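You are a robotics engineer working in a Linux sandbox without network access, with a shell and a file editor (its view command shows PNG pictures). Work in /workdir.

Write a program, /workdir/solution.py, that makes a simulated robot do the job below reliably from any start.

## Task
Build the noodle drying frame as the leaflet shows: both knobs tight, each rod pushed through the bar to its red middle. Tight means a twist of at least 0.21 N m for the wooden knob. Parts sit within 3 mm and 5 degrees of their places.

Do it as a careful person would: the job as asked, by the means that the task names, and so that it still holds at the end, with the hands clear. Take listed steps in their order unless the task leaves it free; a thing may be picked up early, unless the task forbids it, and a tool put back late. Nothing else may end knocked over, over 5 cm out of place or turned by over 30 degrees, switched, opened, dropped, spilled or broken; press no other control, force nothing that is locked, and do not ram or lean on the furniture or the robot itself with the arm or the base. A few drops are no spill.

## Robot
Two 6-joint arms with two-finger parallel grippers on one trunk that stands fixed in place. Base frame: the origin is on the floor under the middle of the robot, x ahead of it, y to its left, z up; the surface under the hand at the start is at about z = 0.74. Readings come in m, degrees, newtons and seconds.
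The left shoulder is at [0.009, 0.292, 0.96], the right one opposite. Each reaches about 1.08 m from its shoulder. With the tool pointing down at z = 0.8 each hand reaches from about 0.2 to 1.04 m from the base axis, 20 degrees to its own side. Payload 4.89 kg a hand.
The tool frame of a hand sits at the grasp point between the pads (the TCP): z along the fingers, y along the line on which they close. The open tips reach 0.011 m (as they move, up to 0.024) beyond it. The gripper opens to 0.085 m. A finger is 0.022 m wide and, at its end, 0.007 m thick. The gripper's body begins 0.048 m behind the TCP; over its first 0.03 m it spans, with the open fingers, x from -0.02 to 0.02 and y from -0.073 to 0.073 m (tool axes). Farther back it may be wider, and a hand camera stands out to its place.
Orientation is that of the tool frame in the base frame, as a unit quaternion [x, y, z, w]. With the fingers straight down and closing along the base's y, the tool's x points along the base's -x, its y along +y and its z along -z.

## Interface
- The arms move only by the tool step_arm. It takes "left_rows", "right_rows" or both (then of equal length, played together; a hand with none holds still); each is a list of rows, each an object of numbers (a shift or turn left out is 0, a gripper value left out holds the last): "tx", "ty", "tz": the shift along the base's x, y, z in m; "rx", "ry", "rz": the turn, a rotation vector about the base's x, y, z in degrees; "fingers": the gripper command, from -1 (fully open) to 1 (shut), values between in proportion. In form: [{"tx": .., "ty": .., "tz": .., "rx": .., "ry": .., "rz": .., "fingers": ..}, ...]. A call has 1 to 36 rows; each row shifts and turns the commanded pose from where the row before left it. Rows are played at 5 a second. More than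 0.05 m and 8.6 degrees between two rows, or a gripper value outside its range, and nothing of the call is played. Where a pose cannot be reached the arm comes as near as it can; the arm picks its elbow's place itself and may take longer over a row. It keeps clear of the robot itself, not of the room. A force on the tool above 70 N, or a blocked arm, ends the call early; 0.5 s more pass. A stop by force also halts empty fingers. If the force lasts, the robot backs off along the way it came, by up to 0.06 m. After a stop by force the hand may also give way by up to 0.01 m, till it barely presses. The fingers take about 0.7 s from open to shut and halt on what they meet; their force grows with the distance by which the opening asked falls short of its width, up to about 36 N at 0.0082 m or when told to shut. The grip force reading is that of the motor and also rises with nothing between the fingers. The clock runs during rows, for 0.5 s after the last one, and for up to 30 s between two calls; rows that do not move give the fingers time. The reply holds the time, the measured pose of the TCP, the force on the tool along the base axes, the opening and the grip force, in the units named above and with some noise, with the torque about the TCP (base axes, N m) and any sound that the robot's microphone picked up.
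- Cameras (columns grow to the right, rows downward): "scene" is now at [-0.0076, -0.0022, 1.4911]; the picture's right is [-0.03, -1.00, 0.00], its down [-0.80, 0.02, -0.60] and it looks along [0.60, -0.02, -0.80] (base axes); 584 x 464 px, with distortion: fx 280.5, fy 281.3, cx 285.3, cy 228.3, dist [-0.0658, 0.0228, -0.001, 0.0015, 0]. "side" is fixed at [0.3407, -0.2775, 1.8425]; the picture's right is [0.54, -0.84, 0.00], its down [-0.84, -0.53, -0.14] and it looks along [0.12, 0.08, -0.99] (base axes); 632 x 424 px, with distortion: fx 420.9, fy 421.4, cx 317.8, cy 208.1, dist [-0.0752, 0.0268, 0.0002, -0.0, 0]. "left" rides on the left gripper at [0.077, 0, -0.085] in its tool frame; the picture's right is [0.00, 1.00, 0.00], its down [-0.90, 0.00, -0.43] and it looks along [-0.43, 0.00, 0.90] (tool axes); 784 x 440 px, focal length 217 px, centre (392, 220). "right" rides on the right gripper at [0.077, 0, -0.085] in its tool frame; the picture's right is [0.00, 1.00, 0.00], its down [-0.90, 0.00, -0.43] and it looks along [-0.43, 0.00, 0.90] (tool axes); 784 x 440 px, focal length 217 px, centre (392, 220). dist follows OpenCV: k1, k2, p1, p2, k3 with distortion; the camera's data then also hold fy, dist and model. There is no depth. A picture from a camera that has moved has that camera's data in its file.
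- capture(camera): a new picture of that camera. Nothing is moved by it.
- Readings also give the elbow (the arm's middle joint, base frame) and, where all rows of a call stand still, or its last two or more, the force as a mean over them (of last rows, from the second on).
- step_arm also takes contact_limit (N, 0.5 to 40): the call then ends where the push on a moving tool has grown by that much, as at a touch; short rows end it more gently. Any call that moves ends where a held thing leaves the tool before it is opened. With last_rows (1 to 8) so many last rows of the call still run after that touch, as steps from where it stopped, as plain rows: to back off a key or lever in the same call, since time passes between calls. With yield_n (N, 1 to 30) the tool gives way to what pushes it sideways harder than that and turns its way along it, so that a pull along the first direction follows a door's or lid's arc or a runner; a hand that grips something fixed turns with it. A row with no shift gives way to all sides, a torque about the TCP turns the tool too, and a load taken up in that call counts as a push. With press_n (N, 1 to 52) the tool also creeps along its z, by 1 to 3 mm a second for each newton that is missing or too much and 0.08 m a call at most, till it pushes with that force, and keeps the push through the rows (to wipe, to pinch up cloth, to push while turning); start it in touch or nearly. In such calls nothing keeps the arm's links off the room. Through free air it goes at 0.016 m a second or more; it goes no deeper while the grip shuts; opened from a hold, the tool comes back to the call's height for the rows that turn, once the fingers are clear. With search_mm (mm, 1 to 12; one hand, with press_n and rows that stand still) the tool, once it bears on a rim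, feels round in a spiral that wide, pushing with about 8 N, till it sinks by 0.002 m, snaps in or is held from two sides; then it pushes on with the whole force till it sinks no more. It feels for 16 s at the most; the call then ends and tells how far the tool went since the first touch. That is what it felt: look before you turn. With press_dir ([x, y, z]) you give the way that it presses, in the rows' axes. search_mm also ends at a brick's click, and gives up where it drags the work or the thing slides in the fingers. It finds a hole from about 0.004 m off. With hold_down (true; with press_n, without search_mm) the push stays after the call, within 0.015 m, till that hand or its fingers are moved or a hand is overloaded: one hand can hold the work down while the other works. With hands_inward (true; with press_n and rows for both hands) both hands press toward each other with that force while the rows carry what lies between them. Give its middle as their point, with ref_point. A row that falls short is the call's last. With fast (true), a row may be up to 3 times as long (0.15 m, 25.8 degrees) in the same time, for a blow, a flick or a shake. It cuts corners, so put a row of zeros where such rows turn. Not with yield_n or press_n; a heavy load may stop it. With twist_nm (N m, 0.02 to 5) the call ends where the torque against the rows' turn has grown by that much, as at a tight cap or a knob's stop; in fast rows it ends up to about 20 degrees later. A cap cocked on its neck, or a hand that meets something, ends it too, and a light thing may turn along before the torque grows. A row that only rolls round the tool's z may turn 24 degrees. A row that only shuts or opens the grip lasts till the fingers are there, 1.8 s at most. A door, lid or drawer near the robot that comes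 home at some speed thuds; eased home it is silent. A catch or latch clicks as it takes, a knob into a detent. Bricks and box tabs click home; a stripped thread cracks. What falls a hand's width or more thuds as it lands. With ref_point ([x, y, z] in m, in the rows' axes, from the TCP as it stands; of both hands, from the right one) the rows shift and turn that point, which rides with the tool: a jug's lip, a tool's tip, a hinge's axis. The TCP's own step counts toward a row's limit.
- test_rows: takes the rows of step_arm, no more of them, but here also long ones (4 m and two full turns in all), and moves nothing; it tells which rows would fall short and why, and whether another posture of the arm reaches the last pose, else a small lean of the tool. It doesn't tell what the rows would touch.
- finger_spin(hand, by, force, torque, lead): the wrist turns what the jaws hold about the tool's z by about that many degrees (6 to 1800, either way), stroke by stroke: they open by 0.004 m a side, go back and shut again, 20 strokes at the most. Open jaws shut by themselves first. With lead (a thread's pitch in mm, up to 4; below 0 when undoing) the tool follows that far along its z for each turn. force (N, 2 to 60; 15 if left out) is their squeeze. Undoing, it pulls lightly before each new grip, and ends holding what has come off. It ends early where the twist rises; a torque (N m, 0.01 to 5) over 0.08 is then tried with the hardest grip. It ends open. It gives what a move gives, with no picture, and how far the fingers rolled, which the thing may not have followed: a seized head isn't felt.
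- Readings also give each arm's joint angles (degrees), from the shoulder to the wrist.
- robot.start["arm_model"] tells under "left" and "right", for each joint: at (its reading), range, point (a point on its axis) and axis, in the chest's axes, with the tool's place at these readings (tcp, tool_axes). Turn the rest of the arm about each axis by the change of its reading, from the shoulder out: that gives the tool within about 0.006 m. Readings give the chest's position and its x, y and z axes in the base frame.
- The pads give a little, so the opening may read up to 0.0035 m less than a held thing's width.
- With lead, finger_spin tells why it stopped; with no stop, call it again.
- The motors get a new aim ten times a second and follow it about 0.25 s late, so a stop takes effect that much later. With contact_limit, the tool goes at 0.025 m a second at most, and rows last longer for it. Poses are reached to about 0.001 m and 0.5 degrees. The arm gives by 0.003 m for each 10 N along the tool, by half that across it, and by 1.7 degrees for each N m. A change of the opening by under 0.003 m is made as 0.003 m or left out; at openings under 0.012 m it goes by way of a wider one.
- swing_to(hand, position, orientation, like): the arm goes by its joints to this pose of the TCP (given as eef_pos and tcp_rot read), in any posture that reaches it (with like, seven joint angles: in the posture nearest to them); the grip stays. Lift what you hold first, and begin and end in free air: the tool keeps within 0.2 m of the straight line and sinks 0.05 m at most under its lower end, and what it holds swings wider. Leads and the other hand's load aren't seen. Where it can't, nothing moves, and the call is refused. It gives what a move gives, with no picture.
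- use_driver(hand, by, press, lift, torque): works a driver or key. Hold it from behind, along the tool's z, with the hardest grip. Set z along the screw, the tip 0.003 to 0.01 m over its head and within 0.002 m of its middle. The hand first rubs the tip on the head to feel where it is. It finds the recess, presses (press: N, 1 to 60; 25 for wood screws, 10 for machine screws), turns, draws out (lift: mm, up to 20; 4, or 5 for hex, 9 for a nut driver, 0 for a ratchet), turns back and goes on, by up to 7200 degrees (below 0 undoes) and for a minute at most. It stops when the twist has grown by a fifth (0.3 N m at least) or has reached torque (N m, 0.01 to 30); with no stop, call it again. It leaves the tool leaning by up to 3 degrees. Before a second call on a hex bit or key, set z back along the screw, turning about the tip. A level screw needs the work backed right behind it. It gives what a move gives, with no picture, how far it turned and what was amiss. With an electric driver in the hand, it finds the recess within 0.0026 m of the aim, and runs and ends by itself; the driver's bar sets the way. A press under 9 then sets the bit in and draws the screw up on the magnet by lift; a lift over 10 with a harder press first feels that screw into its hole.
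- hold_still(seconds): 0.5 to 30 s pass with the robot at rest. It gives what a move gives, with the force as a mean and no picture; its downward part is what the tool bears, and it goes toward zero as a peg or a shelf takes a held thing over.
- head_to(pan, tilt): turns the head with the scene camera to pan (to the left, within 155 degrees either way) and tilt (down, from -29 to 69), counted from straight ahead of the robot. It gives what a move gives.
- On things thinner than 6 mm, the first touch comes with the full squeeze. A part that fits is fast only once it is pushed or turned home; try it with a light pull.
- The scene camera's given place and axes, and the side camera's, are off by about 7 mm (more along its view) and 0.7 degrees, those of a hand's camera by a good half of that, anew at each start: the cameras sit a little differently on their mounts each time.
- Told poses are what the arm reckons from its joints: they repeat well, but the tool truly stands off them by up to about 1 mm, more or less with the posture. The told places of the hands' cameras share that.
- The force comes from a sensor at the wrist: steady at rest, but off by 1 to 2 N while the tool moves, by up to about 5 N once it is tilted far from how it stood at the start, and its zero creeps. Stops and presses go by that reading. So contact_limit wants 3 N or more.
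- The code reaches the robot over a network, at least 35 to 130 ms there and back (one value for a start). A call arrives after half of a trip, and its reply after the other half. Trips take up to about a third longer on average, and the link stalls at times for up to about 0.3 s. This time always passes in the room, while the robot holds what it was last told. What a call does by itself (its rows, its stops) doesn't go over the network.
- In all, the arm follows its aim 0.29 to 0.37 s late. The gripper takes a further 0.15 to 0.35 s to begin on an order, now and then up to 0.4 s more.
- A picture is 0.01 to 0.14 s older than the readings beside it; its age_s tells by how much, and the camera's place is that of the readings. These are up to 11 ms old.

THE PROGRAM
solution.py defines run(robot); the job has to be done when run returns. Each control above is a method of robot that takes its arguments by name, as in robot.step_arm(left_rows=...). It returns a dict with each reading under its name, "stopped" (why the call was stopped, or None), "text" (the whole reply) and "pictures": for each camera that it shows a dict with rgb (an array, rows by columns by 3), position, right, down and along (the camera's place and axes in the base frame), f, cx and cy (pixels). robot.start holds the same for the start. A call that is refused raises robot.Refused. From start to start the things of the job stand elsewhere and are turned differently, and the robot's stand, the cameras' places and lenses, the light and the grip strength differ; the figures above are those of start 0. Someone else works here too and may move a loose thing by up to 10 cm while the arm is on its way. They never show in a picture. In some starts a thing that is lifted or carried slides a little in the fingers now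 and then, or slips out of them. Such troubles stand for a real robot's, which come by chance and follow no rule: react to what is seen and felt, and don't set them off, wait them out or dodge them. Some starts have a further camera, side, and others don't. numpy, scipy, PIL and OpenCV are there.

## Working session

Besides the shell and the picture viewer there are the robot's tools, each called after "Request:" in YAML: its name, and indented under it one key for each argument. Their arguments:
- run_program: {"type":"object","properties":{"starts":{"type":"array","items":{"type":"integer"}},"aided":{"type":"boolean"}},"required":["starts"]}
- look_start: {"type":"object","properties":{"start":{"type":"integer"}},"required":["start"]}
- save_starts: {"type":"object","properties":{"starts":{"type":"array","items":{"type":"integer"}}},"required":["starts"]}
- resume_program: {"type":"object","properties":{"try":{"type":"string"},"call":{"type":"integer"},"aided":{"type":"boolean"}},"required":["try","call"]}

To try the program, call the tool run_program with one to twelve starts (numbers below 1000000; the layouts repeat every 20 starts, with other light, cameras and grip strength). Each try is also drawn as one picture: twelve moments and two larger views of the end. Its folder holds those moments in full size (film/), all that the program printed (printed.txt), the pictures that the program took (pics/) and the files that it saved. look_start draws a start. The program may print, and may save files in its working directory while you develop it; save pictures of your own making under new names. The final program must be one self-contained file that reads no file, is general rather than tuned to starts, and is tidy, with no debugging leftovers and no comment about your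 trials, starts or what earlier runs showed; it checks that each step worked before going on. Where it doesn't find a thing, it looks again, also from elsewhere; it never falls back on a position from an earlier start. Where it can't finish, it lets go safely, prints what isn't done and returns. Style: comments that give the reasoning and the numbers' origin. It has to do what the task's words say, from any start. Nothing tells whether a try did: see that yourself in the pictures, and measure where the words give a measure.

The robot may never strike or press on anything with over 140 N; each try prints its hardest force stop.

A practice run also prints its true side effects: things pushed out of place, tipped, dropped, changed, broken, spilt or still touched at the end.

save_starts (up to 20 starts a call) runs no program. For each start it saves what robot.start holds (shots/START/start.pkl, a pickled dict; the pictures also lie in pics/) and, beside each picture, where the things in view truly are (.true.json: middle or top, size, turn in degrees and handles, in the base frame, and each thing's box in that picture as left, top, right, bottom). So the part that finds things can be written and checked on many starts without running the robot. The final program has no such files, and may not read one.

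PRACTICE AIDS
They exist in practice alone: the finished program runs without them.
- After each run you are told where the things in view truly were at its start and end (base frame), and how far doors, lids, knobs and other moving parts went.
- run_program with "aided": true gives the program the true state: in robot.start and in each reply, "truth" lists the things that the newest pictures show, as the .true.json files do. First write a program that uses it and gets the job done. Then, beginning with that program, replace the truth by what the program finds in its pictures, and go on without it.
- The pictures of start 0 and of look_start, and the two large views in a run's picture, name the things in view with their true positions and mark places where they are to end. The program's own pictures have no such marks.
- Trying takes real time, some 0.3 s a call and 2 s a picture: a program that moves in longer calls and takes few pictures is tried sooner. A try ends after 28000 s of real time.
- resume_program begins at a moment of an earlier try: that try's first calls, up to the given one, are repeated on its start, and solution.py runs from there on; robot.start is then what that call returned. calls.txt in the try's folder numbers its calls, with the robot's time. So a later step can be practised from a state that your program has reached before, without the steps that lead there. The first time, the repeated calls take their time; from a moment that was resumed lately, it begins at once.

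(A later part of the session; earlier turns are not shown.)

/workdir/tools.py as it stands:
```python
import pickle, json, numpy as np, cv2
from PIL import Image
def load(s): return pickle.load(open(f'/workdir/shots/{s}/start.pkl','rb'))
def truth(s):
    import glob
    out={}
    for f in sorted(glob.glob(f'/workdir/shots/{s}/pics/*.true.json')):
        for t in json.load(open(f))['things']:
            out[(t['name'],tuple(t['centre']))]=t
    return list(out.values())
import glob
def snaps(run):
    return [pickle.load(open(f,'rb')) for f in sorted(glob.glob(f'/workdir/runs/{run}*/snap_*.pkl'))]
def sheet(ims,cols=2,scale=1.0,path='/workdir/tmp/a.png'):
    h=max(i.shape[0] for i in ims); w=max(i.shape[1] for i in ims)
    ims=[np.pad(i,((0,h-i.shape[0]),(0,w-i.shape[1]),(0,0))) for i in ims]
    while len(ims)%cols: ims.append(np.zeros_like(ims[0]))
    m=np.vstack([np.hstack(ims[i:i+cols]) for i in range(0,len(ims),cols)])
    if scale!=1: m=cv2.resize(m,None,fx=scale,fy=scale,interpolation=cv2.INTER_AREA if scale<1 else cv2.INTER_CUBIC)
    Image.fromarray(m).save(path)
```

View /workdir/tmp/a.png

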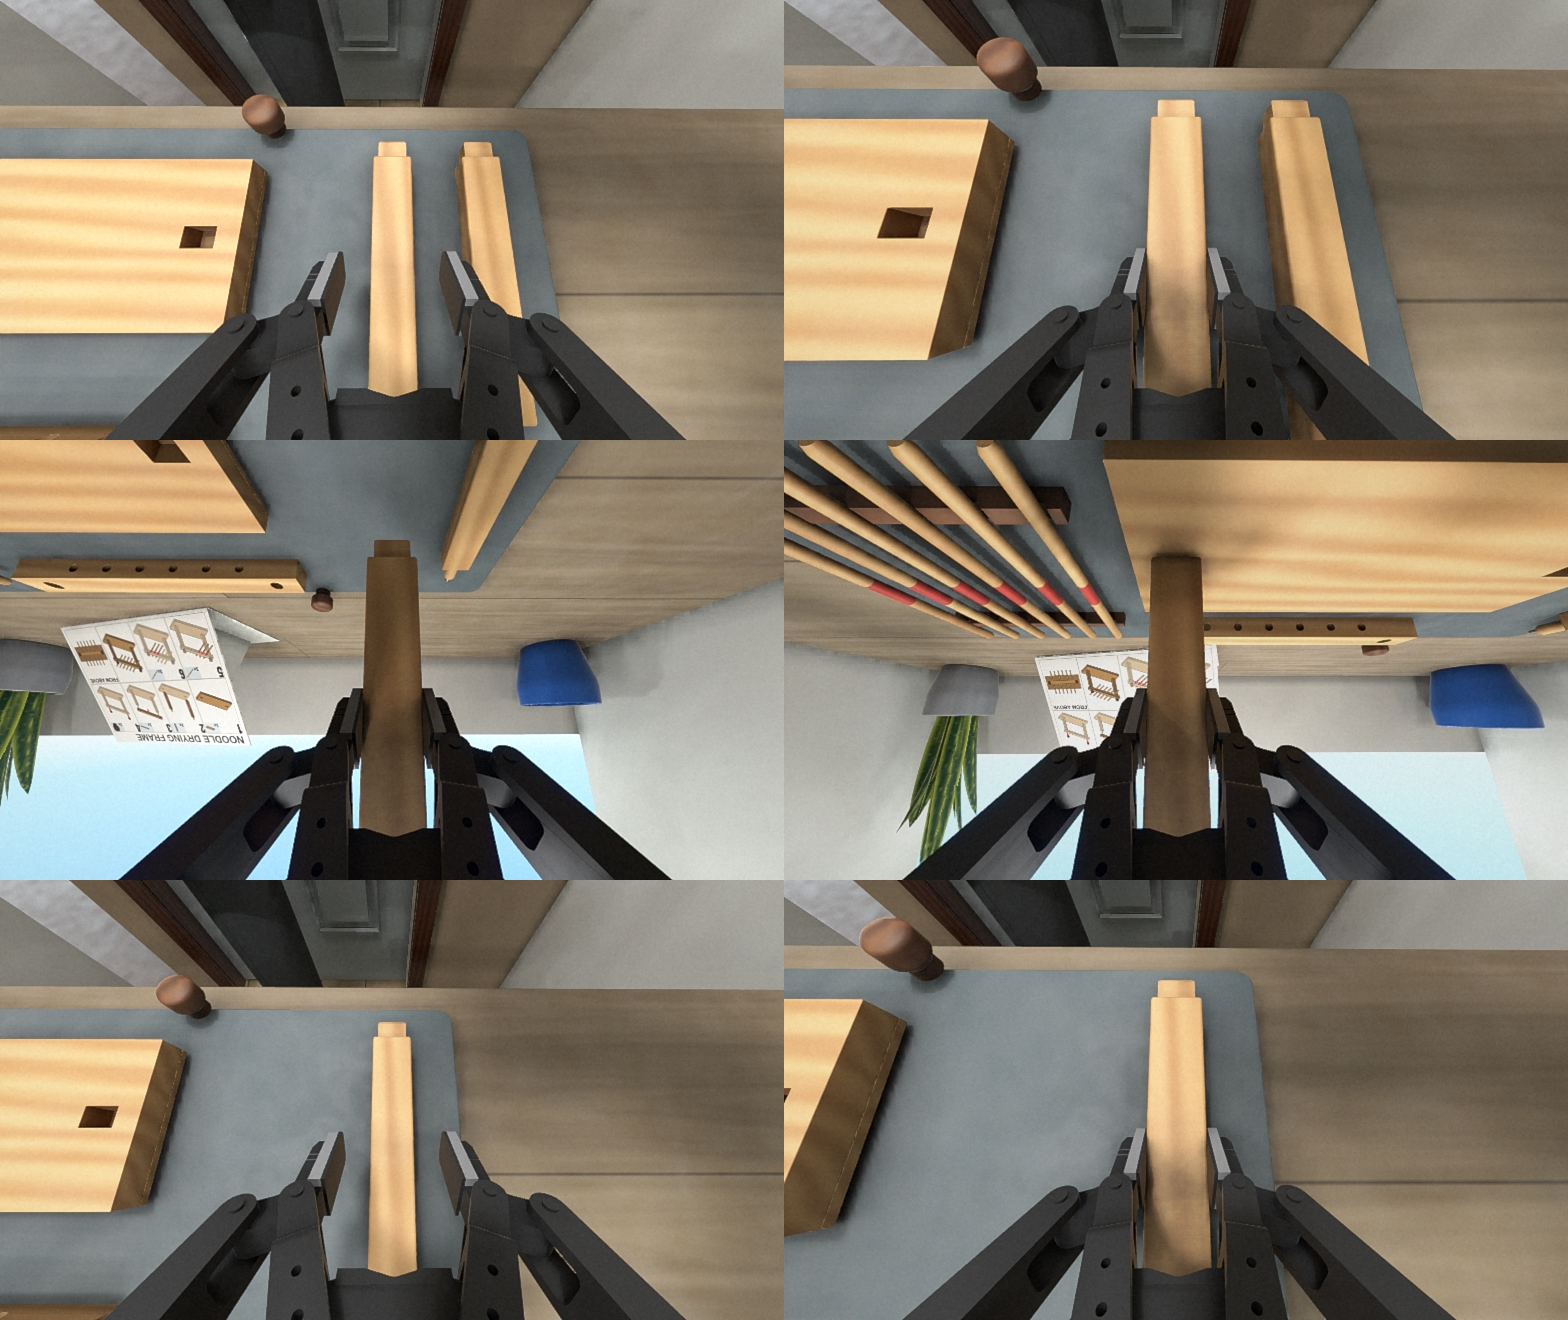

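View /workdir/tmp/b.png

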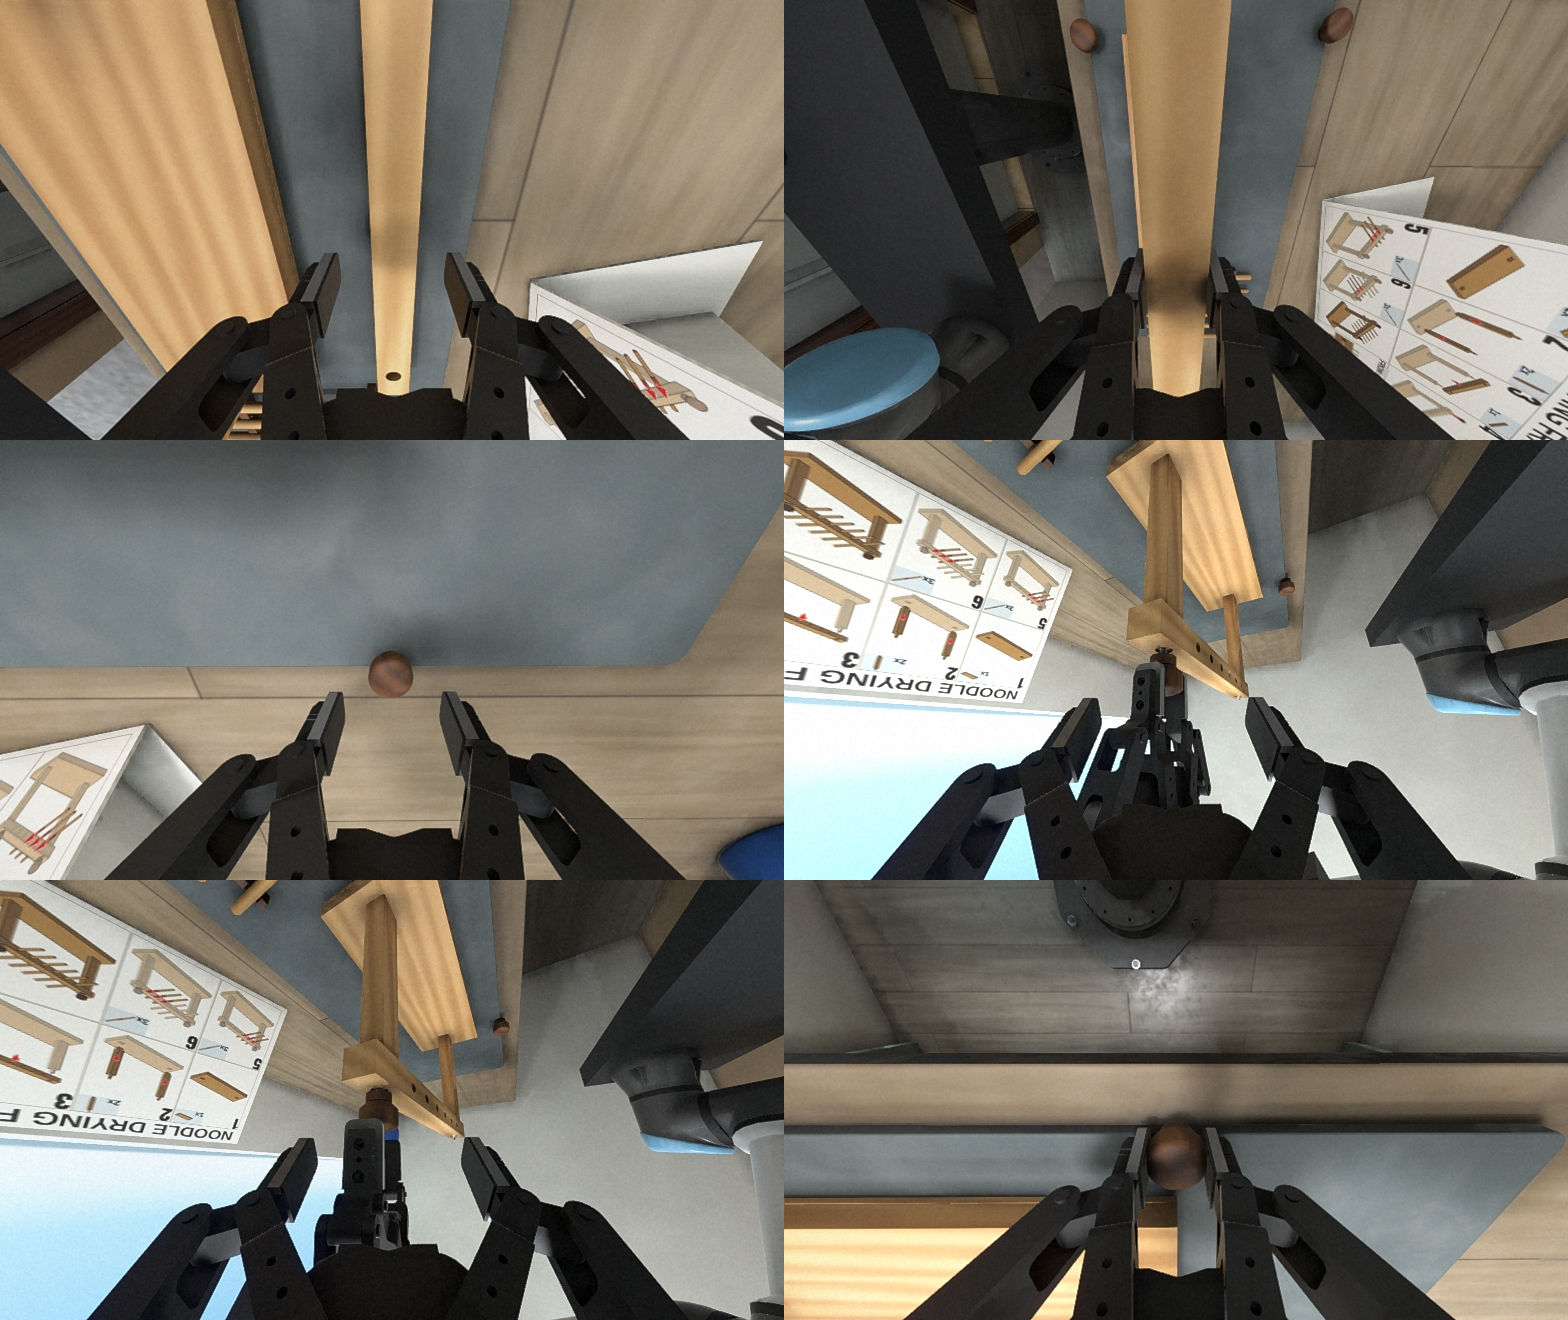

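```bash
cd /workdir && python3 -c "
from tools import *
S=snaps('005'); print(len(S))
sheet([S[i][0]['rgb'] for i in (0,1,2,3,4,5)],2,1.0)
"; cat runs/005_start0/solution.py | tail -n +62; cut -c1-260 runs/005_start0/printed.txt | head -70
```

```text
28
    for ry,hy,gx,dy,dz in [(-0.268,0.05,-0.05,0,0),(-0.303,0.01,-0.05,0.0015,0),(-0.338,-0.03,0.06,0,0.0015),(-0.373,-0.07,-0.05,0.0035,0)]:
        b.go(h,[0.55+gx,ry,0.9],DOWN,fingers=0.4); b.snap(h)
        fine(b,h,np.array([0.55+gx,ry,0.783]),DOWN); grip(b,h); rep(b,h,'grip'); b.snap(h)
        t=near(tr(b,'rod',False),[0.55,ry,0.771]); print(t)
        p,R=b.pose(h); off=R.T@(np.array([0.66,ry,0.771])-p)
        b.go(h,[0.55+gx,ry,0.85]); b.go(h,[0.34+gx,-0.3,0.995]); 
        tgt=np.array([0.4895,hy+dy,0.984+dz])-DOWN@off
        b.go(h,tgt+[-0.03,0,0],DOWN); b.snap(h); fine(b,h,tgt+[-0.004,0,0],DOWN); rep(b,h,'front'); print(tgt); b.snap(h); b.snap('left')
        print(near(tr(b,'rod',False),[0.38,hy,0.984])); tr(b,'bar')
        x=-0.004; end=0.125 if gx<0 else 0.03
        for s in [0.002]*7+[0.005]*2+[0.0075]*2+[0.015]*6:
            s=min(s,end-x)
            if s<1e-4: break
            b.call('step_arm',right_rows=[{'tx':s/2},{'tx':s/2},{},{}]); x+=s; rep(b,h,'in %.3f'%x)
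            if abs(b.last['right_contact_force'][0])>8: break
        tr(b,'bar'); print(near(tr(b,'rod',False),[0.5,hy,0.984])); b.snap('left')
        if dy>0.003 and x<0.1:
            b.go(h,tgt+[-0.02,0,0]); tr(b,'bar'); tr(b,'base'); break
        grip(b,h,0.025); rep(b,h,'open'); p,R=b.pose(h); b.go(h,p+[0,0,0.05]); b.snap('left'); print(near(tr(b,'rod',False),[0.5,hy,0.984]))
        b.go(h,[0.36,-0.3,1.05])
vantage        t=160.4 p=[0.4611, 0.2201, 0.9901] q=[0.003, 0.976, -0.216, 0.002] F=[-0.3, 0.9, -0.1] T=[-0.11, -0.04, 0.05] w=0.0556 g=0.2 j=[-5.2, -8.8, 0.0, 123.9, 112.8, 65.2, -6.2] stop=None {}
grip           t=169.4 p=[0.5006, -0.2673, 0.7824] q=[0.0, 1.0, -0.007, 0.0] F=[-0.6, -1.1, 0.3] T=[0.1, -0.08, 0.02] w=0.0096 g=35.8 j=[2.8, 19.9, 0.0, 128.9, 148.7, 90.8, 2.9] stop=None {}
{'name': 'drying rod', 'centre': [0.55, -0.267, 0.771], 'size': [0.01, 0.01, 0.22], 'yaw': -90.0, 'tilt': 90, 'foot_top_z': [0.766, 0.776]}
front          t=180.6 p=[0.3264, 0.0508, 0.9962] q=[-0.003, 1.0, -0.003, -0.004] F=[-0.5, 0.0, -0.2] T=[0.0, -0.06, 0.0] w=0.0096 g=36.0 j=[46.2, 8.2, 0.0, 103.0, 110.7, 90.0, 45.8] stop=None {}
[0.3301     0.05054034 0.99540868]
{'name': 'drying rod', 'centre': [0.376, 0.051, 0.985], 'size': [0.01, 0.01, 0.22], 'yaw': -90.0, 'tilt': 90, 'foot_top_z': [0.979, 0.99]}
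      holed bar [0.505, -0.05, 0.984] -90.0 0 {}
in -0.002      t=182.3 p=[0.3283, 0.0509, 0.9961] q=[-0.003, 1.0, -0.003, -0.004] F=[-0.6, 0.3, 0.2] T=[-0.05, -0.07, 0.01] w=0.0096 g=35.2 j=[46.0, 8.3, 0.0, 102.8, 110.6, 90.0, 45.6] stop=None {}
in 0.000       t=183.8 p=[0.3303, 0.0508, 0.9962] q=[-0.003, 1.0, -0.003, -0.004] F=[-0.6, 0.4, 0.2] T=[-0.08, -0.08, 0.01] w=0.0096 g=35.8 j=[45.8, 8.5, 0.0, 102.7, 110.6, 90.0, 45.5] stop=None {}
in 0.002       t=185.3 p=[0.3322, 0.0508, 0.9962] q=[-0.003, 1.0, -0.003, -0.004] F=[-0.6, 0.4, 0.3] T=[-0.07, -0.08, 0.01] w=0.0096 g=35.1 j=[45.7, 8.6, 0.0, 102.5, 110.6, 90.0, 45.3] stop=None {}
in 0.004       t=186.8 p=[0.334, 0.0508, 0.9962] q=[-0.003, 1.0, -0.004, -0.004] F=[-0.5, 0.3, 0.0] T=[-0.09, -0.03, -0.02] w=0.0096 g=35.8 j=[45.5, 8.7, 0.0, 102.4, 110.6, 90.0, 45.2] stop=None {}
in 0.006       t=188.3 p=[0.3356, 0.0504, 0.9961] q=[-0.003, 1.0, -0.003, -0.003] F=[-0.6, 0.2, 0.2] T=[-0.08, -0.07, -0.01] w=0.0096 g=36.1 j=[45.4, 8.8, 0.0, 102.3, 110.6, 90.0, 45.1] stop=None {}
in 0.008       t=189.7 p=[0.3377, 0.0505, 0.9962] q=[-0.003, 1.0, -0.003, -0.003] F=[-0.5, 0.2, 0.3] T=[-0.06, -0.07, -0.01] w=0.0096 g=35.9 j=[45.3, 8.9, 0.0, 102.1, 110.6, 90.0, 44.9] stop=None {}
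in 0.010       t=191.2 p=[0.3395, 0.0505, 0.9957] q=[-0.003, 1.0, -0.003, -0.002] F=[-0.9, 0.2, 0.5] T=[-0.07, -0.16, -0.03] w=0.0096 g=35.6 j=[45.1, 9.0, 0.0, 102.1, 110.7, 90.1, 44.8] stop=None {}
in 0.015       t=192.7 p=[0.3445, 0.0501, 0.9963] q=[-0.003, 1.0, -0.003, -0.002] F=[-0.6, -0.1, 0.6] T=[-0.04, -0.11, -0.02] w=0.0096 g=35.5 j=[44.7, 9.3, 0.0, 101.7, 110.6, 90.1, 44.4] stop=None {}
in 0.020       t=194.2 p=[0.3495, 0.0506, 0.9961] q=[-0.002, 1.0, -0.003, -0.003] F=[-1.0, 0.0, 0.1] T=[-0.09, -0.15, -0.06] w=0.0096 g=35.4 j=[44.4, 9.7, 0.0, 101.2, 110.5, 90.1, 44.1] stop=None {}
in 0.028       t=195.7 p=[0.3577, 0.0505, 0.9962] q=[-0.003, 1.0, -0.003, -0.003] F=[-0.7, -0.1, -0.2] T=[-0.02, -0.07, -0.02] w=0.0096 g=35.8 j=[43.7, 10.3, 0.0, 100.5, 110.3, 90.0, 43.4] stop=None {}
in 0.035       t=197.1 p=[0.3648, 0.0501, 0.9959] q=[-0.003, 1.0, -0.003, -0.003] F=[-0.6, 0.4, -0.5] T=[-0.1, -0.03, -0.02] w=0.0096 g=35.4 j=[43.2, 10.8, 0.0, 99.9, 110.1, 90.0, 42.9] stop=None {}
in 0.050       t=198.6 p=[0.3787, 0.0509, 0.9975] q=[0.001, 1.0, -0.003, -0.003] F=[-5.3, 1.4, 3.3] T=[-0.11, -0.05, -0.11] w=0.0096 g=36.2 j=[42.3, 11.8, 0.0, 98.4, 109.8, 90.1, 42.4] stop=None {}
in 0.065       t=200.1 p=[0.3913, 0.0517, 1.0018] q=[0.003, 1.0, -0.001, -0.005] F=[-12.6, 1.2, 14.0] T=[0.0, 0.11, -0.29] w=0.01 g=36.1 j=[41.3, 12.7, 0.0, 96.8, 109.0, 89.7, 41.7] stop=None {}
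      holed bar [0.541, -0.05, 0.987] -91.0 5 {}
{'name': 'drying rod', 'centre': [0.44, 0.051, 0.99], 'size': [0.01, 0.01, 0.22], 'yaw': -91.0, 'tilt': 89, 'foot_top_z': [0.983, 0.997]}
open           t=203.1 p=[0.389, 0.0523, 1.0035] q=[0.006, 1.0, 0.0, -0.01] F=[0.0, 0.4, 0.0] T=[-0.06, 0.01, 0.01] w=0.0252 g=0.1 j=[41.3, 12.5, 0.0, 96.6, 108.2, 89.3, 42.1] stop=None {}
{'name': 'drying rod', 'centre': [0.42, 0.051, 0.98], 'size': [0.01, 0.01, 0.22], 'yaw': -90.0, 'tilt': 93, 'foot_top_z': [0.97, 0.99]}
grip           t=216.0 p=[0.5003, -0.3026, 0.7833] q=[0.002, 1.0, 0.0, 0.0] F=[0.0, 0.3, 0.2] T=[-0.05, 0.02, 0.01] w=0.0096 g=35.5 j=[-2.2, 18.6, 0.0, 130.7, 149.4, 90.0, -1.9] stop=None {}
{'name': 'drying rod', 'centre': [0.55, -0.303, 0.771], 'size': [0.01, 0.01, 0.22], 'yaw': -90.0, 'tilt': 90, 'foot_top_z': [0.766, 0.776]}
front          t=227.0 p=[0.326, 0.0113, 0.996] q=[0.003, 1.0, 0.0, -0.004] F=[-0.3, 0.3, -0.1] T=[-0.05, -0.04, 0.01] w=0.0096 g=36.0 j=[42.9, 3.5, 0.0, 108.3, 111.5, 89.7, 43.2] stop=None {}
[0.32979968 0.0112612  0.9963    ]
{'name': 'drying rod', 'centre': [0.375, 0.011, 0.983], 'size': [0.01, 0.01, 0.22], 'yaw': -90.0, 'tilt': 89, 'foot_top_z': [0.977, 0.989]}
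      holed bar [0.505, -0.05, 0.984] -90.0 0 {}
in -0.002      t=228.7 p=[0.3272, 0.0115, 0.9966] q=[0.003, 1.0, 0.0, -0.004] F=[-0.2, 0.3, 0.1] T=[-0.06, -0.01, 0.01] w=0.0096 g=36.0 j=[42.8, 3.5, 0.0, 108.2, 111.4, 89.7, 43.1] stop=None {}
in 0.000       t=230.2 p=[0.3292, 0.0112, 0.9965] q=[0.003, 1.0, 0.0, -0.004] F=[0.2, 0.2, 0.1] T=[-0.06, 0.04, 0.02] w=0.0096 g=36.0 j=[42.6, 3.7, 0.0, 108.0, 111.3, 89.7, 42.9] stop=None {}
in 0.002       t=231.7 p=[0.3313, 0.0112, 0.9966] q=[0.003, 1.0, 0.0, -0.004] F=[-0.2, 0.3, 0.0] T=[-0.07, -0.02, 0.01] w=0.0096 g=35.6 j=[42.4, 3.8, 0.0, 107.8, 111.3, 89.7, 42.7] stop=None {}
in 0.004       t=233.2 p=[0.3332, 0.0113, 0.9967] q=[0.003, 1.0, 0.0, -0.003] F=[-0.2, 0.3, 0.3] T=[-0.05, -0.02, 0.02] w=0.0096 g=36.4 j=[42.3, 4.0, 0.0, 107.7, 111.4, 89.7, 42.6] stop=None {}
in 0.006       t=234.7 p=[0.3355, 0.0112, 0.9969] q=[0.002, 1.0, 0.0, -0.003] F=[-0.7, 0.4, 0.6] T=[-0.06, -0.11, 0.02] w=0.0096 g=35.7 j=[42.1, 4.1, 0.0, 107.6, 111.4, 89.8, 42.4] stop=None {}
in 0.008       t=236.1 p=[0.3377, 0.0112, 0.9969] q=[0.002, 1.0, 0.0, -0.003] F=[-0.4, 0.5, 0.6] T=[-0.09, -0.09, 0.02] w=0.0096 g=36.3 j=[42.0, 4.2, 0.0, 107.4, 111.4, 89.8, 42.3] stop=None {}
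in 0.010       t=237.6 p=[0.3396, 0.0113, 0.9967] q=[0.002, 1.0, 0.0, -0.002] F=[-0.6, 0.8, 1.2] T=[-0.12, -0.18, 0.02] w=0.0096 g=35.8 j=[41.9, 4.4, 0.0, 107.3, 111.5, 89.9, 42.1] stop=None {}
in 0.015       t=239.1 p=[0.3446, 0.0111, 0.9968] q=[0.002, 1.0, 0.0, -0.002] F=[-0.2, 0.4, 0.8] T=[-0.07, -0.11, 0.01] w=0.0096 g=35.8 j=[41.5, 4.7, 0.0, 106.9, 111.4, 89.8, 41.7] stop=None {}
in 0.020       t=240.6 p=[0.3498, 0.0109, 0.996] q=[0.003, 1.0, 0.0, -0.004] F=[-0.1, 0.4, -0.1] T=[-0.07, 0.01, 0.01] w=0.0096 g=35.6 j=[41.0, 5.2, 0.0, 106.4, 111.3, 89.7, 41.3] stop=None {}
in 0.028       t=242.1 p=[0.3569, 0.0108, 0.9967] q=[0.003, 1.0, 0.0, -0.004] F=[-0.2, 0.6, -0.4] T=[-0.1, 0.0, 0.02] w=0.0096 g=36.3 j=[40.4, 5.7, 0.0, 105.7, 111.1, 89.7, 40.7] stop=None {}
in 0.035       t=243.5 p=[0.3653, 0.0114, 0.9968] q=[0.003, 1.0, 0.0, -0.004] F=[0.0, 0.4, -0.4] T=[-0.11, 0.01, -0.01] w=0.0096 g=35.4 j=[39.9, 6.4, 0.0, 105.0, 111.0, 89.7, 40.2] stop=None {}
in 0.050       t=245.0 p=[0.3797, 0.0112, 0.9965] q=[0.003, 1.0, 0.0, -0.004] F=[-0.2, 0.5, -0.1] T=[-0.1, -0.02, 0.01] w=0.0096 g=35.8 j=[38.8, 7.5, 0.0, 103.7, 110.9, 89.7, 39.1] stop=None {}
in 0.065       t=246.5 p=[0.395, 0.0108, 0.9961] q=[0.003, 1.0, 0.0, -0.004] F=[-0.2, 0.8, -0.1] T=[-0.12, -0.02, 0.01] w=0.0096 g=35.7 j=[37.8, 8.7, 0.0, 102.4, 110.8, 89.7, 38.1] stop=None {}
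in 0.080       t=248.0 p=[0.4095, 0.0113, 0.9964] q=[0.003, 1.0, 0.0, -0.004] F=[-0.1, 0.5, 0.0] T=[-0.08, 0.0, 0.01] w=0.0096 g=35.4 j=[36.9, 10.0, 0.0, 100.9, 110.5, 89.7, 37.2] stop=None {}
in 0.095       t=249.4 p=[0.4246, 0.0107, 0.9962] q=[0.003, 1.0, 0.0, -0.004] F=[-0.2, 0.6, -0.2] T=[-0.11, -0.01, 0.0] w=0.0096 g=36.2 j=[35.9, 11.2, 0.0, 99.4, 110.2, 89.7, 36.2] stop=None {}
in 0.110       t=250.9 p=[0.4397, 0.0108, 0.9962] q=[0.003, 1.0, 0.0, -0.004] F=[0.3, 0.5, -0.2] T=[-0.08, 0.06, 0.01] w=0.0096 g=35.5 j=[35.0, 12.5, 0.0, 97.8, 109.9, 89.7, 35.3] stop=None {}
in 0.125       t=252.4 p=[0.4551, 0.0114, 0.9963] q=[0.003, 1.0, 0.0, -0.004] F=[-0.1, 0.1, -0.4] T=[-0.11, -0.02, 0.0] w=0.0096 g=35.5 j=[34.2, 13.9, 0.0, 96.0, 109.5, 89.8, 34.5] stop=None {}
      holed bar [0.506, -0.049, 0.984] -90.0 0 {}
{'name': 'drying rod', 'centre': [0.504, 0.011, 0.984], 'size': [0.01, 0.01, 0.22], 'yaw': -90.0, 'tilt': 90, 'foot_top_z': [0.979, 0.989]}
open           t=254.1 p=[0.455, 0.0115, 0.9964] q=[0.003, 1.0, 0.0, -0.004] F=[-0.3, 0.8, 0.0] T=[-0.13, -0.04, 0.02] w=0.0252 g=0.0 j=[34.2, 13.9, 0.0, 96.0, 109.5, 89.8, 34.5] stop=None {}
{'name': 'drying rod', 'centre': [0.504, 0.011, 0.983], 'size': [0.01, 0.01, 0.22], 'yaw': -90.0, 'tilt': 90, 'foot_top_z': [0.979, 0.988]}
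stopped stopped in row 3 (right hand): the force on the tool passed its limit at 120 N (the readings are from after the stop); the commanded pose is now the measured one
grip           t=267.9 p=[0.6105, -0.3377, 0.7936] q=[-0.002, 1.0, 0.002, 0.004] F=[-14.1, 2.7, 50.5] T=[0.05, -0.1, 0.07] w=0.0092 g=35.7 j=[-5.6, 27.0, 0.0, 114.1, 141.4, 89.7, -5.7] stop=None {'stops so far': '1, the hardest at 120 N'}
{'name': 'drying rod', 'centre': [0.551, -0.338, 0.771], 'size': [0.01, 0.01, 0.22], 'yaw': -90.0, 'tilt': 90, 'foot_top_z': [0.766, 0.776]}
stopped stopped in row 2 (right hand): the held thing left the tool; the commanded pose is now the measured one
front          t=278.6 p=[0.4354, -0.03, 1.0087] q=[0.0, 1.0, -0.001, 0.003] F=[0.1, 0.6, -0.2] T=[-0.09, 0.03, 0.02] w=0.0 g=27.6 j=[31.9, 7.4, 0.0, 102.1, 109.7, 90.3, 31.8] stop=None {'stops so far': '1, the hardest at 120 N'}
[ 0.44018415 -0.02941118  1.00849349]
{'name': 'drying rod', 'centre': [0.422, 0.051, 0.98], 'size': [0.01, 0.01, 0.22], 'yaw': -90.0, 'tilt': 92, 'foot_top_z': [0.971, 0.99]}
      holed bar [0.506, -0.049, 0.984] -90.0 0 {}
in -0.002      t=280.3 p=[0.4378, -0.0303, 1.0087] q=[0.0, 1.0, -0.001, 0.003] F=[-0.3, 0.5, 0.0] T=[-0.09, -0.03, 0.02] w=0.0 g=27.3 j=[31.7, 7.6, 0.0, 101.9, 109.7, 90.3, 31.7] stop=None {'stops so far': '1, the hardest at 120 N'}
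in 0.000       t=281.8 p=[0.4399, -0.0302, 1.0086] q=[0.0, 1.0, -0.001, 0.003] F=[-0.1, 0.2, -0.1] T=[-0.02, -0.02, 0.02] w=0.0 g=27.6 j=[31.6, 7.8, 0.0, 101.7, 109.6, 90.3, 31.6] stop=None {'stops so far': '1, the hardest at 120 N'}
in 0.002       t=283.3 p=[0.4421, -0.0302, 1.009] q=[0.0, 1.0, -0.001, 0.003] F=[0.0, 0.5, 0.0] T=[-0.08, 0.02, 0.01] w=0.0 g=28.1 j=[31.5, 7.9, 0.0, 101.5, 109.6, 90.3, 31.5] stop=None {'stops so far': '1, the hardest at 120 N'}
in 0.004       t=284.7 p=[0.444, -0.0303, 1.0089] q=[0.0, 1.0, -0.001, 0.003] F=[0.1, 0.3, 0.0] T=[-0.05, 0.02, 0.01] w=0.0 g=26.9 j=[31.4, 8.1, 0.0, 101.2, 109.6, 90.3, 31.3] stop=None {'stops so far': '1, the hardest at 120 N'}
in 0.006       t=286.2 p=[0.4459, -0.0295, 1.008] q=[0.0, 1.0, -0.001, 0.003] F=[-0.1, 0.5, -0.2] T=[-0.08, -0.01, 0.01] w=0.0 g=27.7 j=[31.3, 8.4, 0.0, 101.0, 109.6, 90.3, 31.3] stop=None {'stops so far': '1, the hardest at 120 N'}
in 0.008       t=287.7 p=[0.4481, -0.0296, 1.0082] q=[0.0, 1.0, -0.001, 0.003] F=[0.0, 0.4, -0.4] T=[-0.07, 0.0, 0.01] w=0.0 g=28.1 j=[31.2, 8.6, 0.0, 100.8, 109.6, 90.3, 31.2] stop=None {'stops so far': '1, the hardest at 120 N'}
in 0.010       t=289.2 p=[0.4497, -0.0296, 1.0083] q=[0.0, 1.0, -0.001, 0.003] F=[-0.2, 0.6, 0.0] T=[-0.11, -0.03, 0.01] w=0.0 g=27.7 j=[31.1, 8.8, 0.0, 100.6, 109.6, 90.3, 31.1] stop=None {'stops so far': '1, the hardest at 120 N'}
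in 0.015       t=290.7 p=[0.4543, -0.0298, 1.008] q=[0.0, 1.0, -0.001, 0.003] F=[-0.2, 0.9, -0.2] T=[-0.14, -0.01, 0.01] w=0.0 g=27.3 j=[30.8, 9.2, 0.0, 100.1, 109.5, 90.3, 30.8] stop=None {'stops so far': '1, the hardest at 120 N'}
in 0.020       t=292.1 p=[0.4594, -0.0299, 1.0082] q=[0.0, 1.0, -0.001, 0.003] F=[0.0, 0.6, -0.1] T=[-0.09, 0.01, 0.01] w=0.0 g=27.7 j=[30.6, 9.7, 0.0, 99.5, 109.4, 90.3, 30.5] stop=None {'stops so far': '1, the hardest at 120 N'}
in 0.028       t=293.6 p=[0.4669, -0.03, 1.0085] q=[0.0, 1.0, -0.001, 0.003] F=[0.0, 0.5, -0.1] T=[-0.1, 0.01, 0.01] w=0.0 g=27.8 j=[30.1, 10.4, 0.0, 98.7, 109.2, 90.3, 30.1] stop=None {'stops so far': '1, the hardest at 120 N'}
in 0.030       t=295.1 p=[0.4698, -0.0302, 1.0084] q=[0.0, 1.0, -0.001, 0.003] F=[-0.3, 0.8, -0.2] T=[-0.13, -0.03, 0.02] w=0.0 g=27.9 j=[30.0, 10.6, 0.0, 98.4, 109.2, 90.3, 30.0] stop=None {'stops so far': '1, the hardest at 120 N'}
```

View /workdir/tmp/a.png

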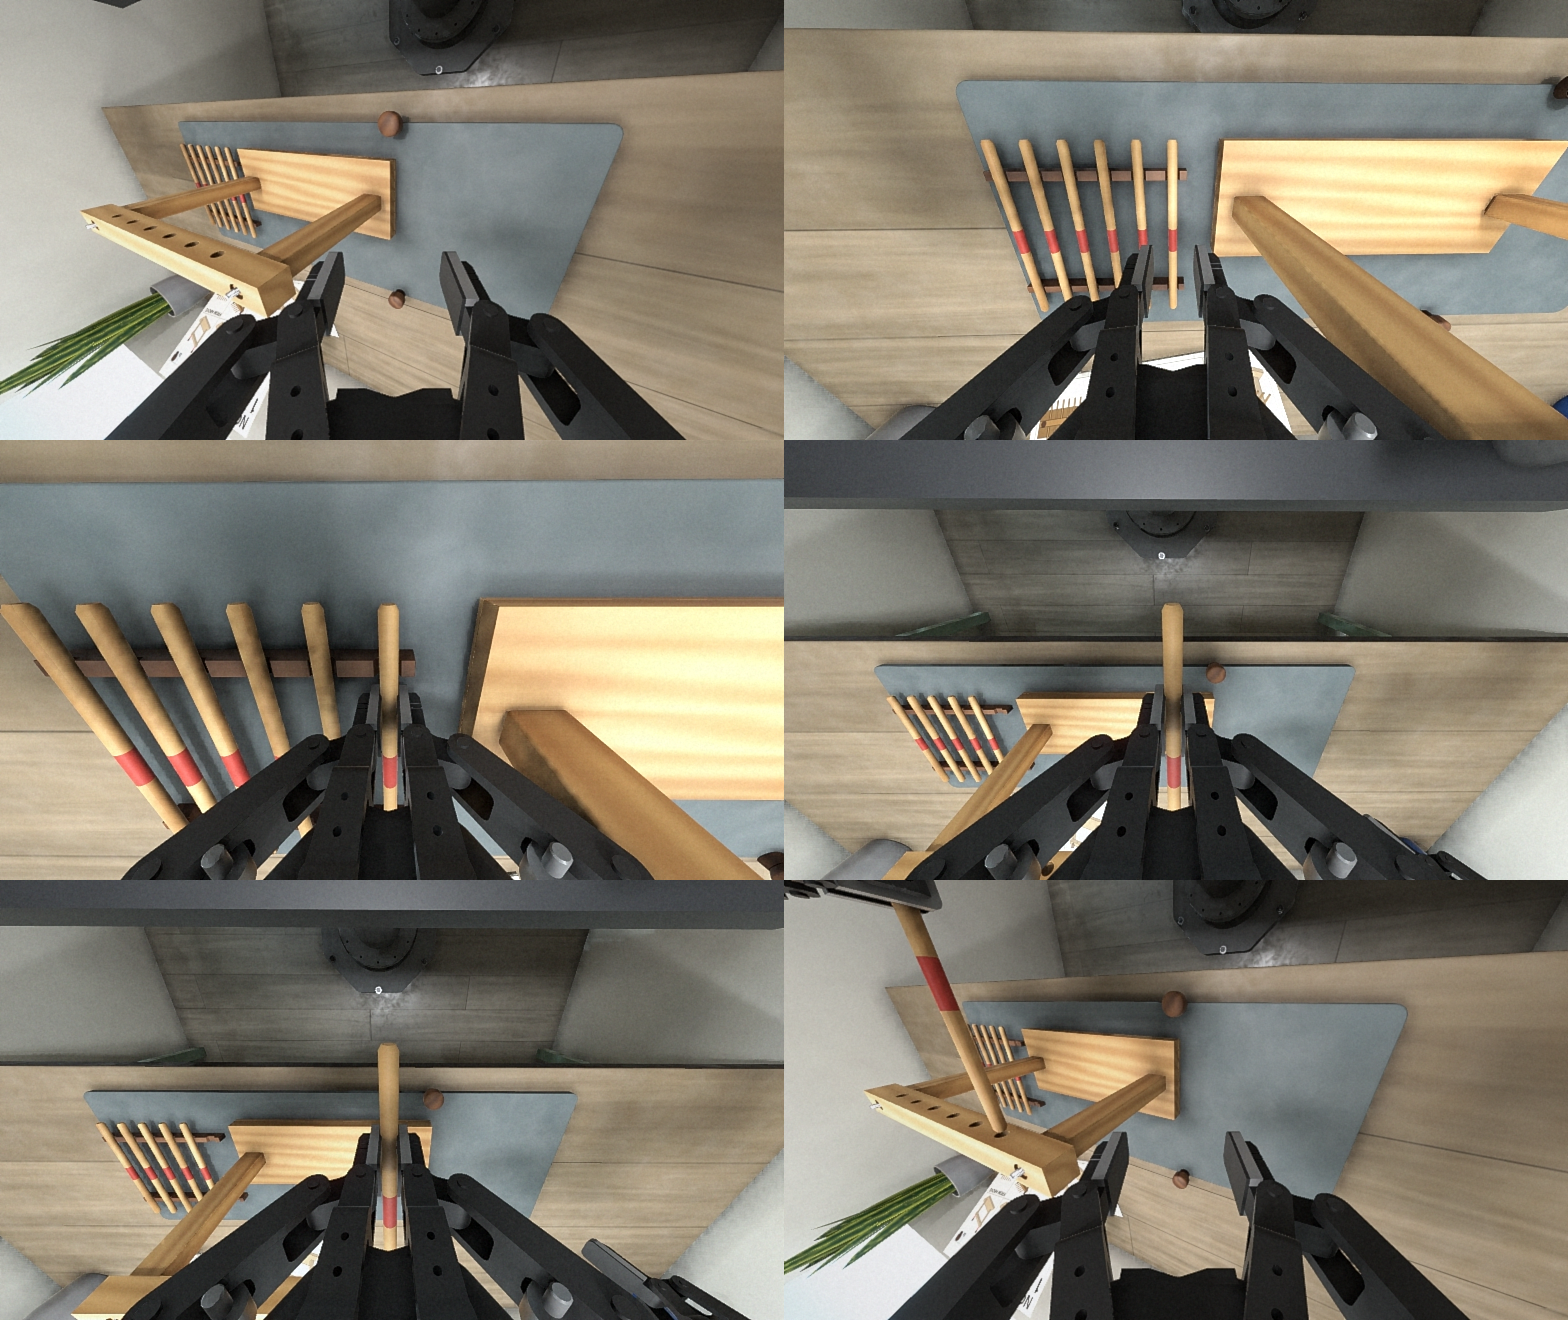

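```bash
mkdir -p /workdir/src && cd /workdir && python3 - <<'E'
from tools import *
S=snaps('006'); print(len(S)); print(S[0][1].keys()); print(S[0][1]['text'][:600])
for r in ('002','003','004','005','006'):
    print(r,[ (i,'L' if np.linalg.norm(p['position']-np.array(d['left_eef_pos']))<.13 else 'R' if np.linalg.norm(p['position']-np.array(d['right_eef_pos']))<.13 else 'S') for i,(p,d) in enumerate(snaps(r))])
ims=[load(s)['pictures']['scene']['rgb'][40:300,120:470] for s in (1,3,6,8,12,14,16,17,19)]
sheet(ims,3,1.4)
E
```

```text
15
dict_keys(['stopped', 'text', 't', 'left_eef_pos', 'left_tcp_rot', 'left_contact_force', 'left_mean force', 'left_wrist_torque', 'left_gripper_width', 'left_grip_force', 'left_joint angles', 'left_elbow', 'right_eef_pos', 'right_tcp_rot', 'right_contact_force', 'right_mean force', 'right_wrist_torque', 'right_gripper_width', 'right_grip_force', 'right_joint angles', 'right_elbow', "left joints allow a turn about the tool's z of", 'chest position', 'chest axes', 'head pan, tilt', 'truth'])
t: 7.0
left_eef_pos: [0.5488, 0.1196, 0.9503]
left_tcp_rot: [0.707, 0.707, -0.001, 0.001]
left_contact_force: [-0.1, 0.4, -0.3]
left_mean force: [0.08, 0.41, -0.11]
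left_wrist_torque: [-0.05, 0.0, 0.01]
left_gripper_width: 0.0851
left_grip_force: 0.1
left_joint angles: [18.0, 14.9, 0.0, 102.2, 117.1, 89.9, -71.9]
left_elbow: [0.1621, 0.3799, 1.371]
right_eef_pos: [0.5033, -0.0311, 1.0362]
right_tcp_rot: [-0.557, 0.754, 0.205, 0.28]
right_contact_force: [-0.1, -0.5, -1.6]
right_mean force: [-0.08, -0.41, -1.7]
right_wrist_torque: [0.29, -0.06, -0.02]
right_gripper_width: 0.0851
right_grip_force
002 [(0, 'R'), (1, 'R'), (2, 'R'), (3, 'R'), (4, 'R'), (5, 'L'), (6, 'L'), (7, 'L'), (8, 'L'), (9, 'L'), (10, 'R'), (11, 'R'), (12, 'R')]
003 [(0, 'L'), (1, 'L'), (2, 'L'), (3, 'L'), (4, 'L'), (5, 'L'), (6, 'L'), (7, 'L'), (8, 'L'), (9, 'L'), (10, 'L'), (11, 'L'), (12, 'L'), (13, 'L'), (14, 'L'), (15, 'L')]
004 [(0, 'L'), (1, 'L'), (2, 'L'), (3, 'L'), (4, 'L'), (5, 'R'), (6, 'S'), (7, 'R'), (8, 'L'), (9, 'L'), (10, 'L'), (11, 'R'), (12, 'R'), (13, 'R'), (14, 'R'), (15, 'R'), (16, 'R'), (17, 'L'), (18, 'L'), (19, 'L'), (20, 'R'), (21, 'R'), (22, 'R'), (23, 'R'), (24, 'R'), (25, 'R')]
005 [(0, 'L'), (1, 'R'), (2, 'R'), (3, 'R'), (4, 'R'), (5, 'L'), (6, 'L'), (7, 'L'), (8, 'R'), (9, 'R'), (10, 'R'), (11, 'R'), (12, 'L'), (13, 'L'), (14, 'L'), (15, 'R'), (16, 'R'), (17, 'R'), (18, 'R'), (19, 'L'), (20, 'L'), (21, 'L'), (22, 'R'), (23, 'R'), (24, 'R'), (25, 'R'), (26, 'L'), (27, 'L')]
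006 [(0, 'R'), (1, 'R'), (2, 'R'), (3, 'R'), (4, 'R'), (5, 'R'), (6, 'R'), (7, 'L'), (8, 'L'), (9, 'L'), (10, 'L'), (11, 'R'), (12, 'R'), (13, 'R'), (14, 'R')]
```

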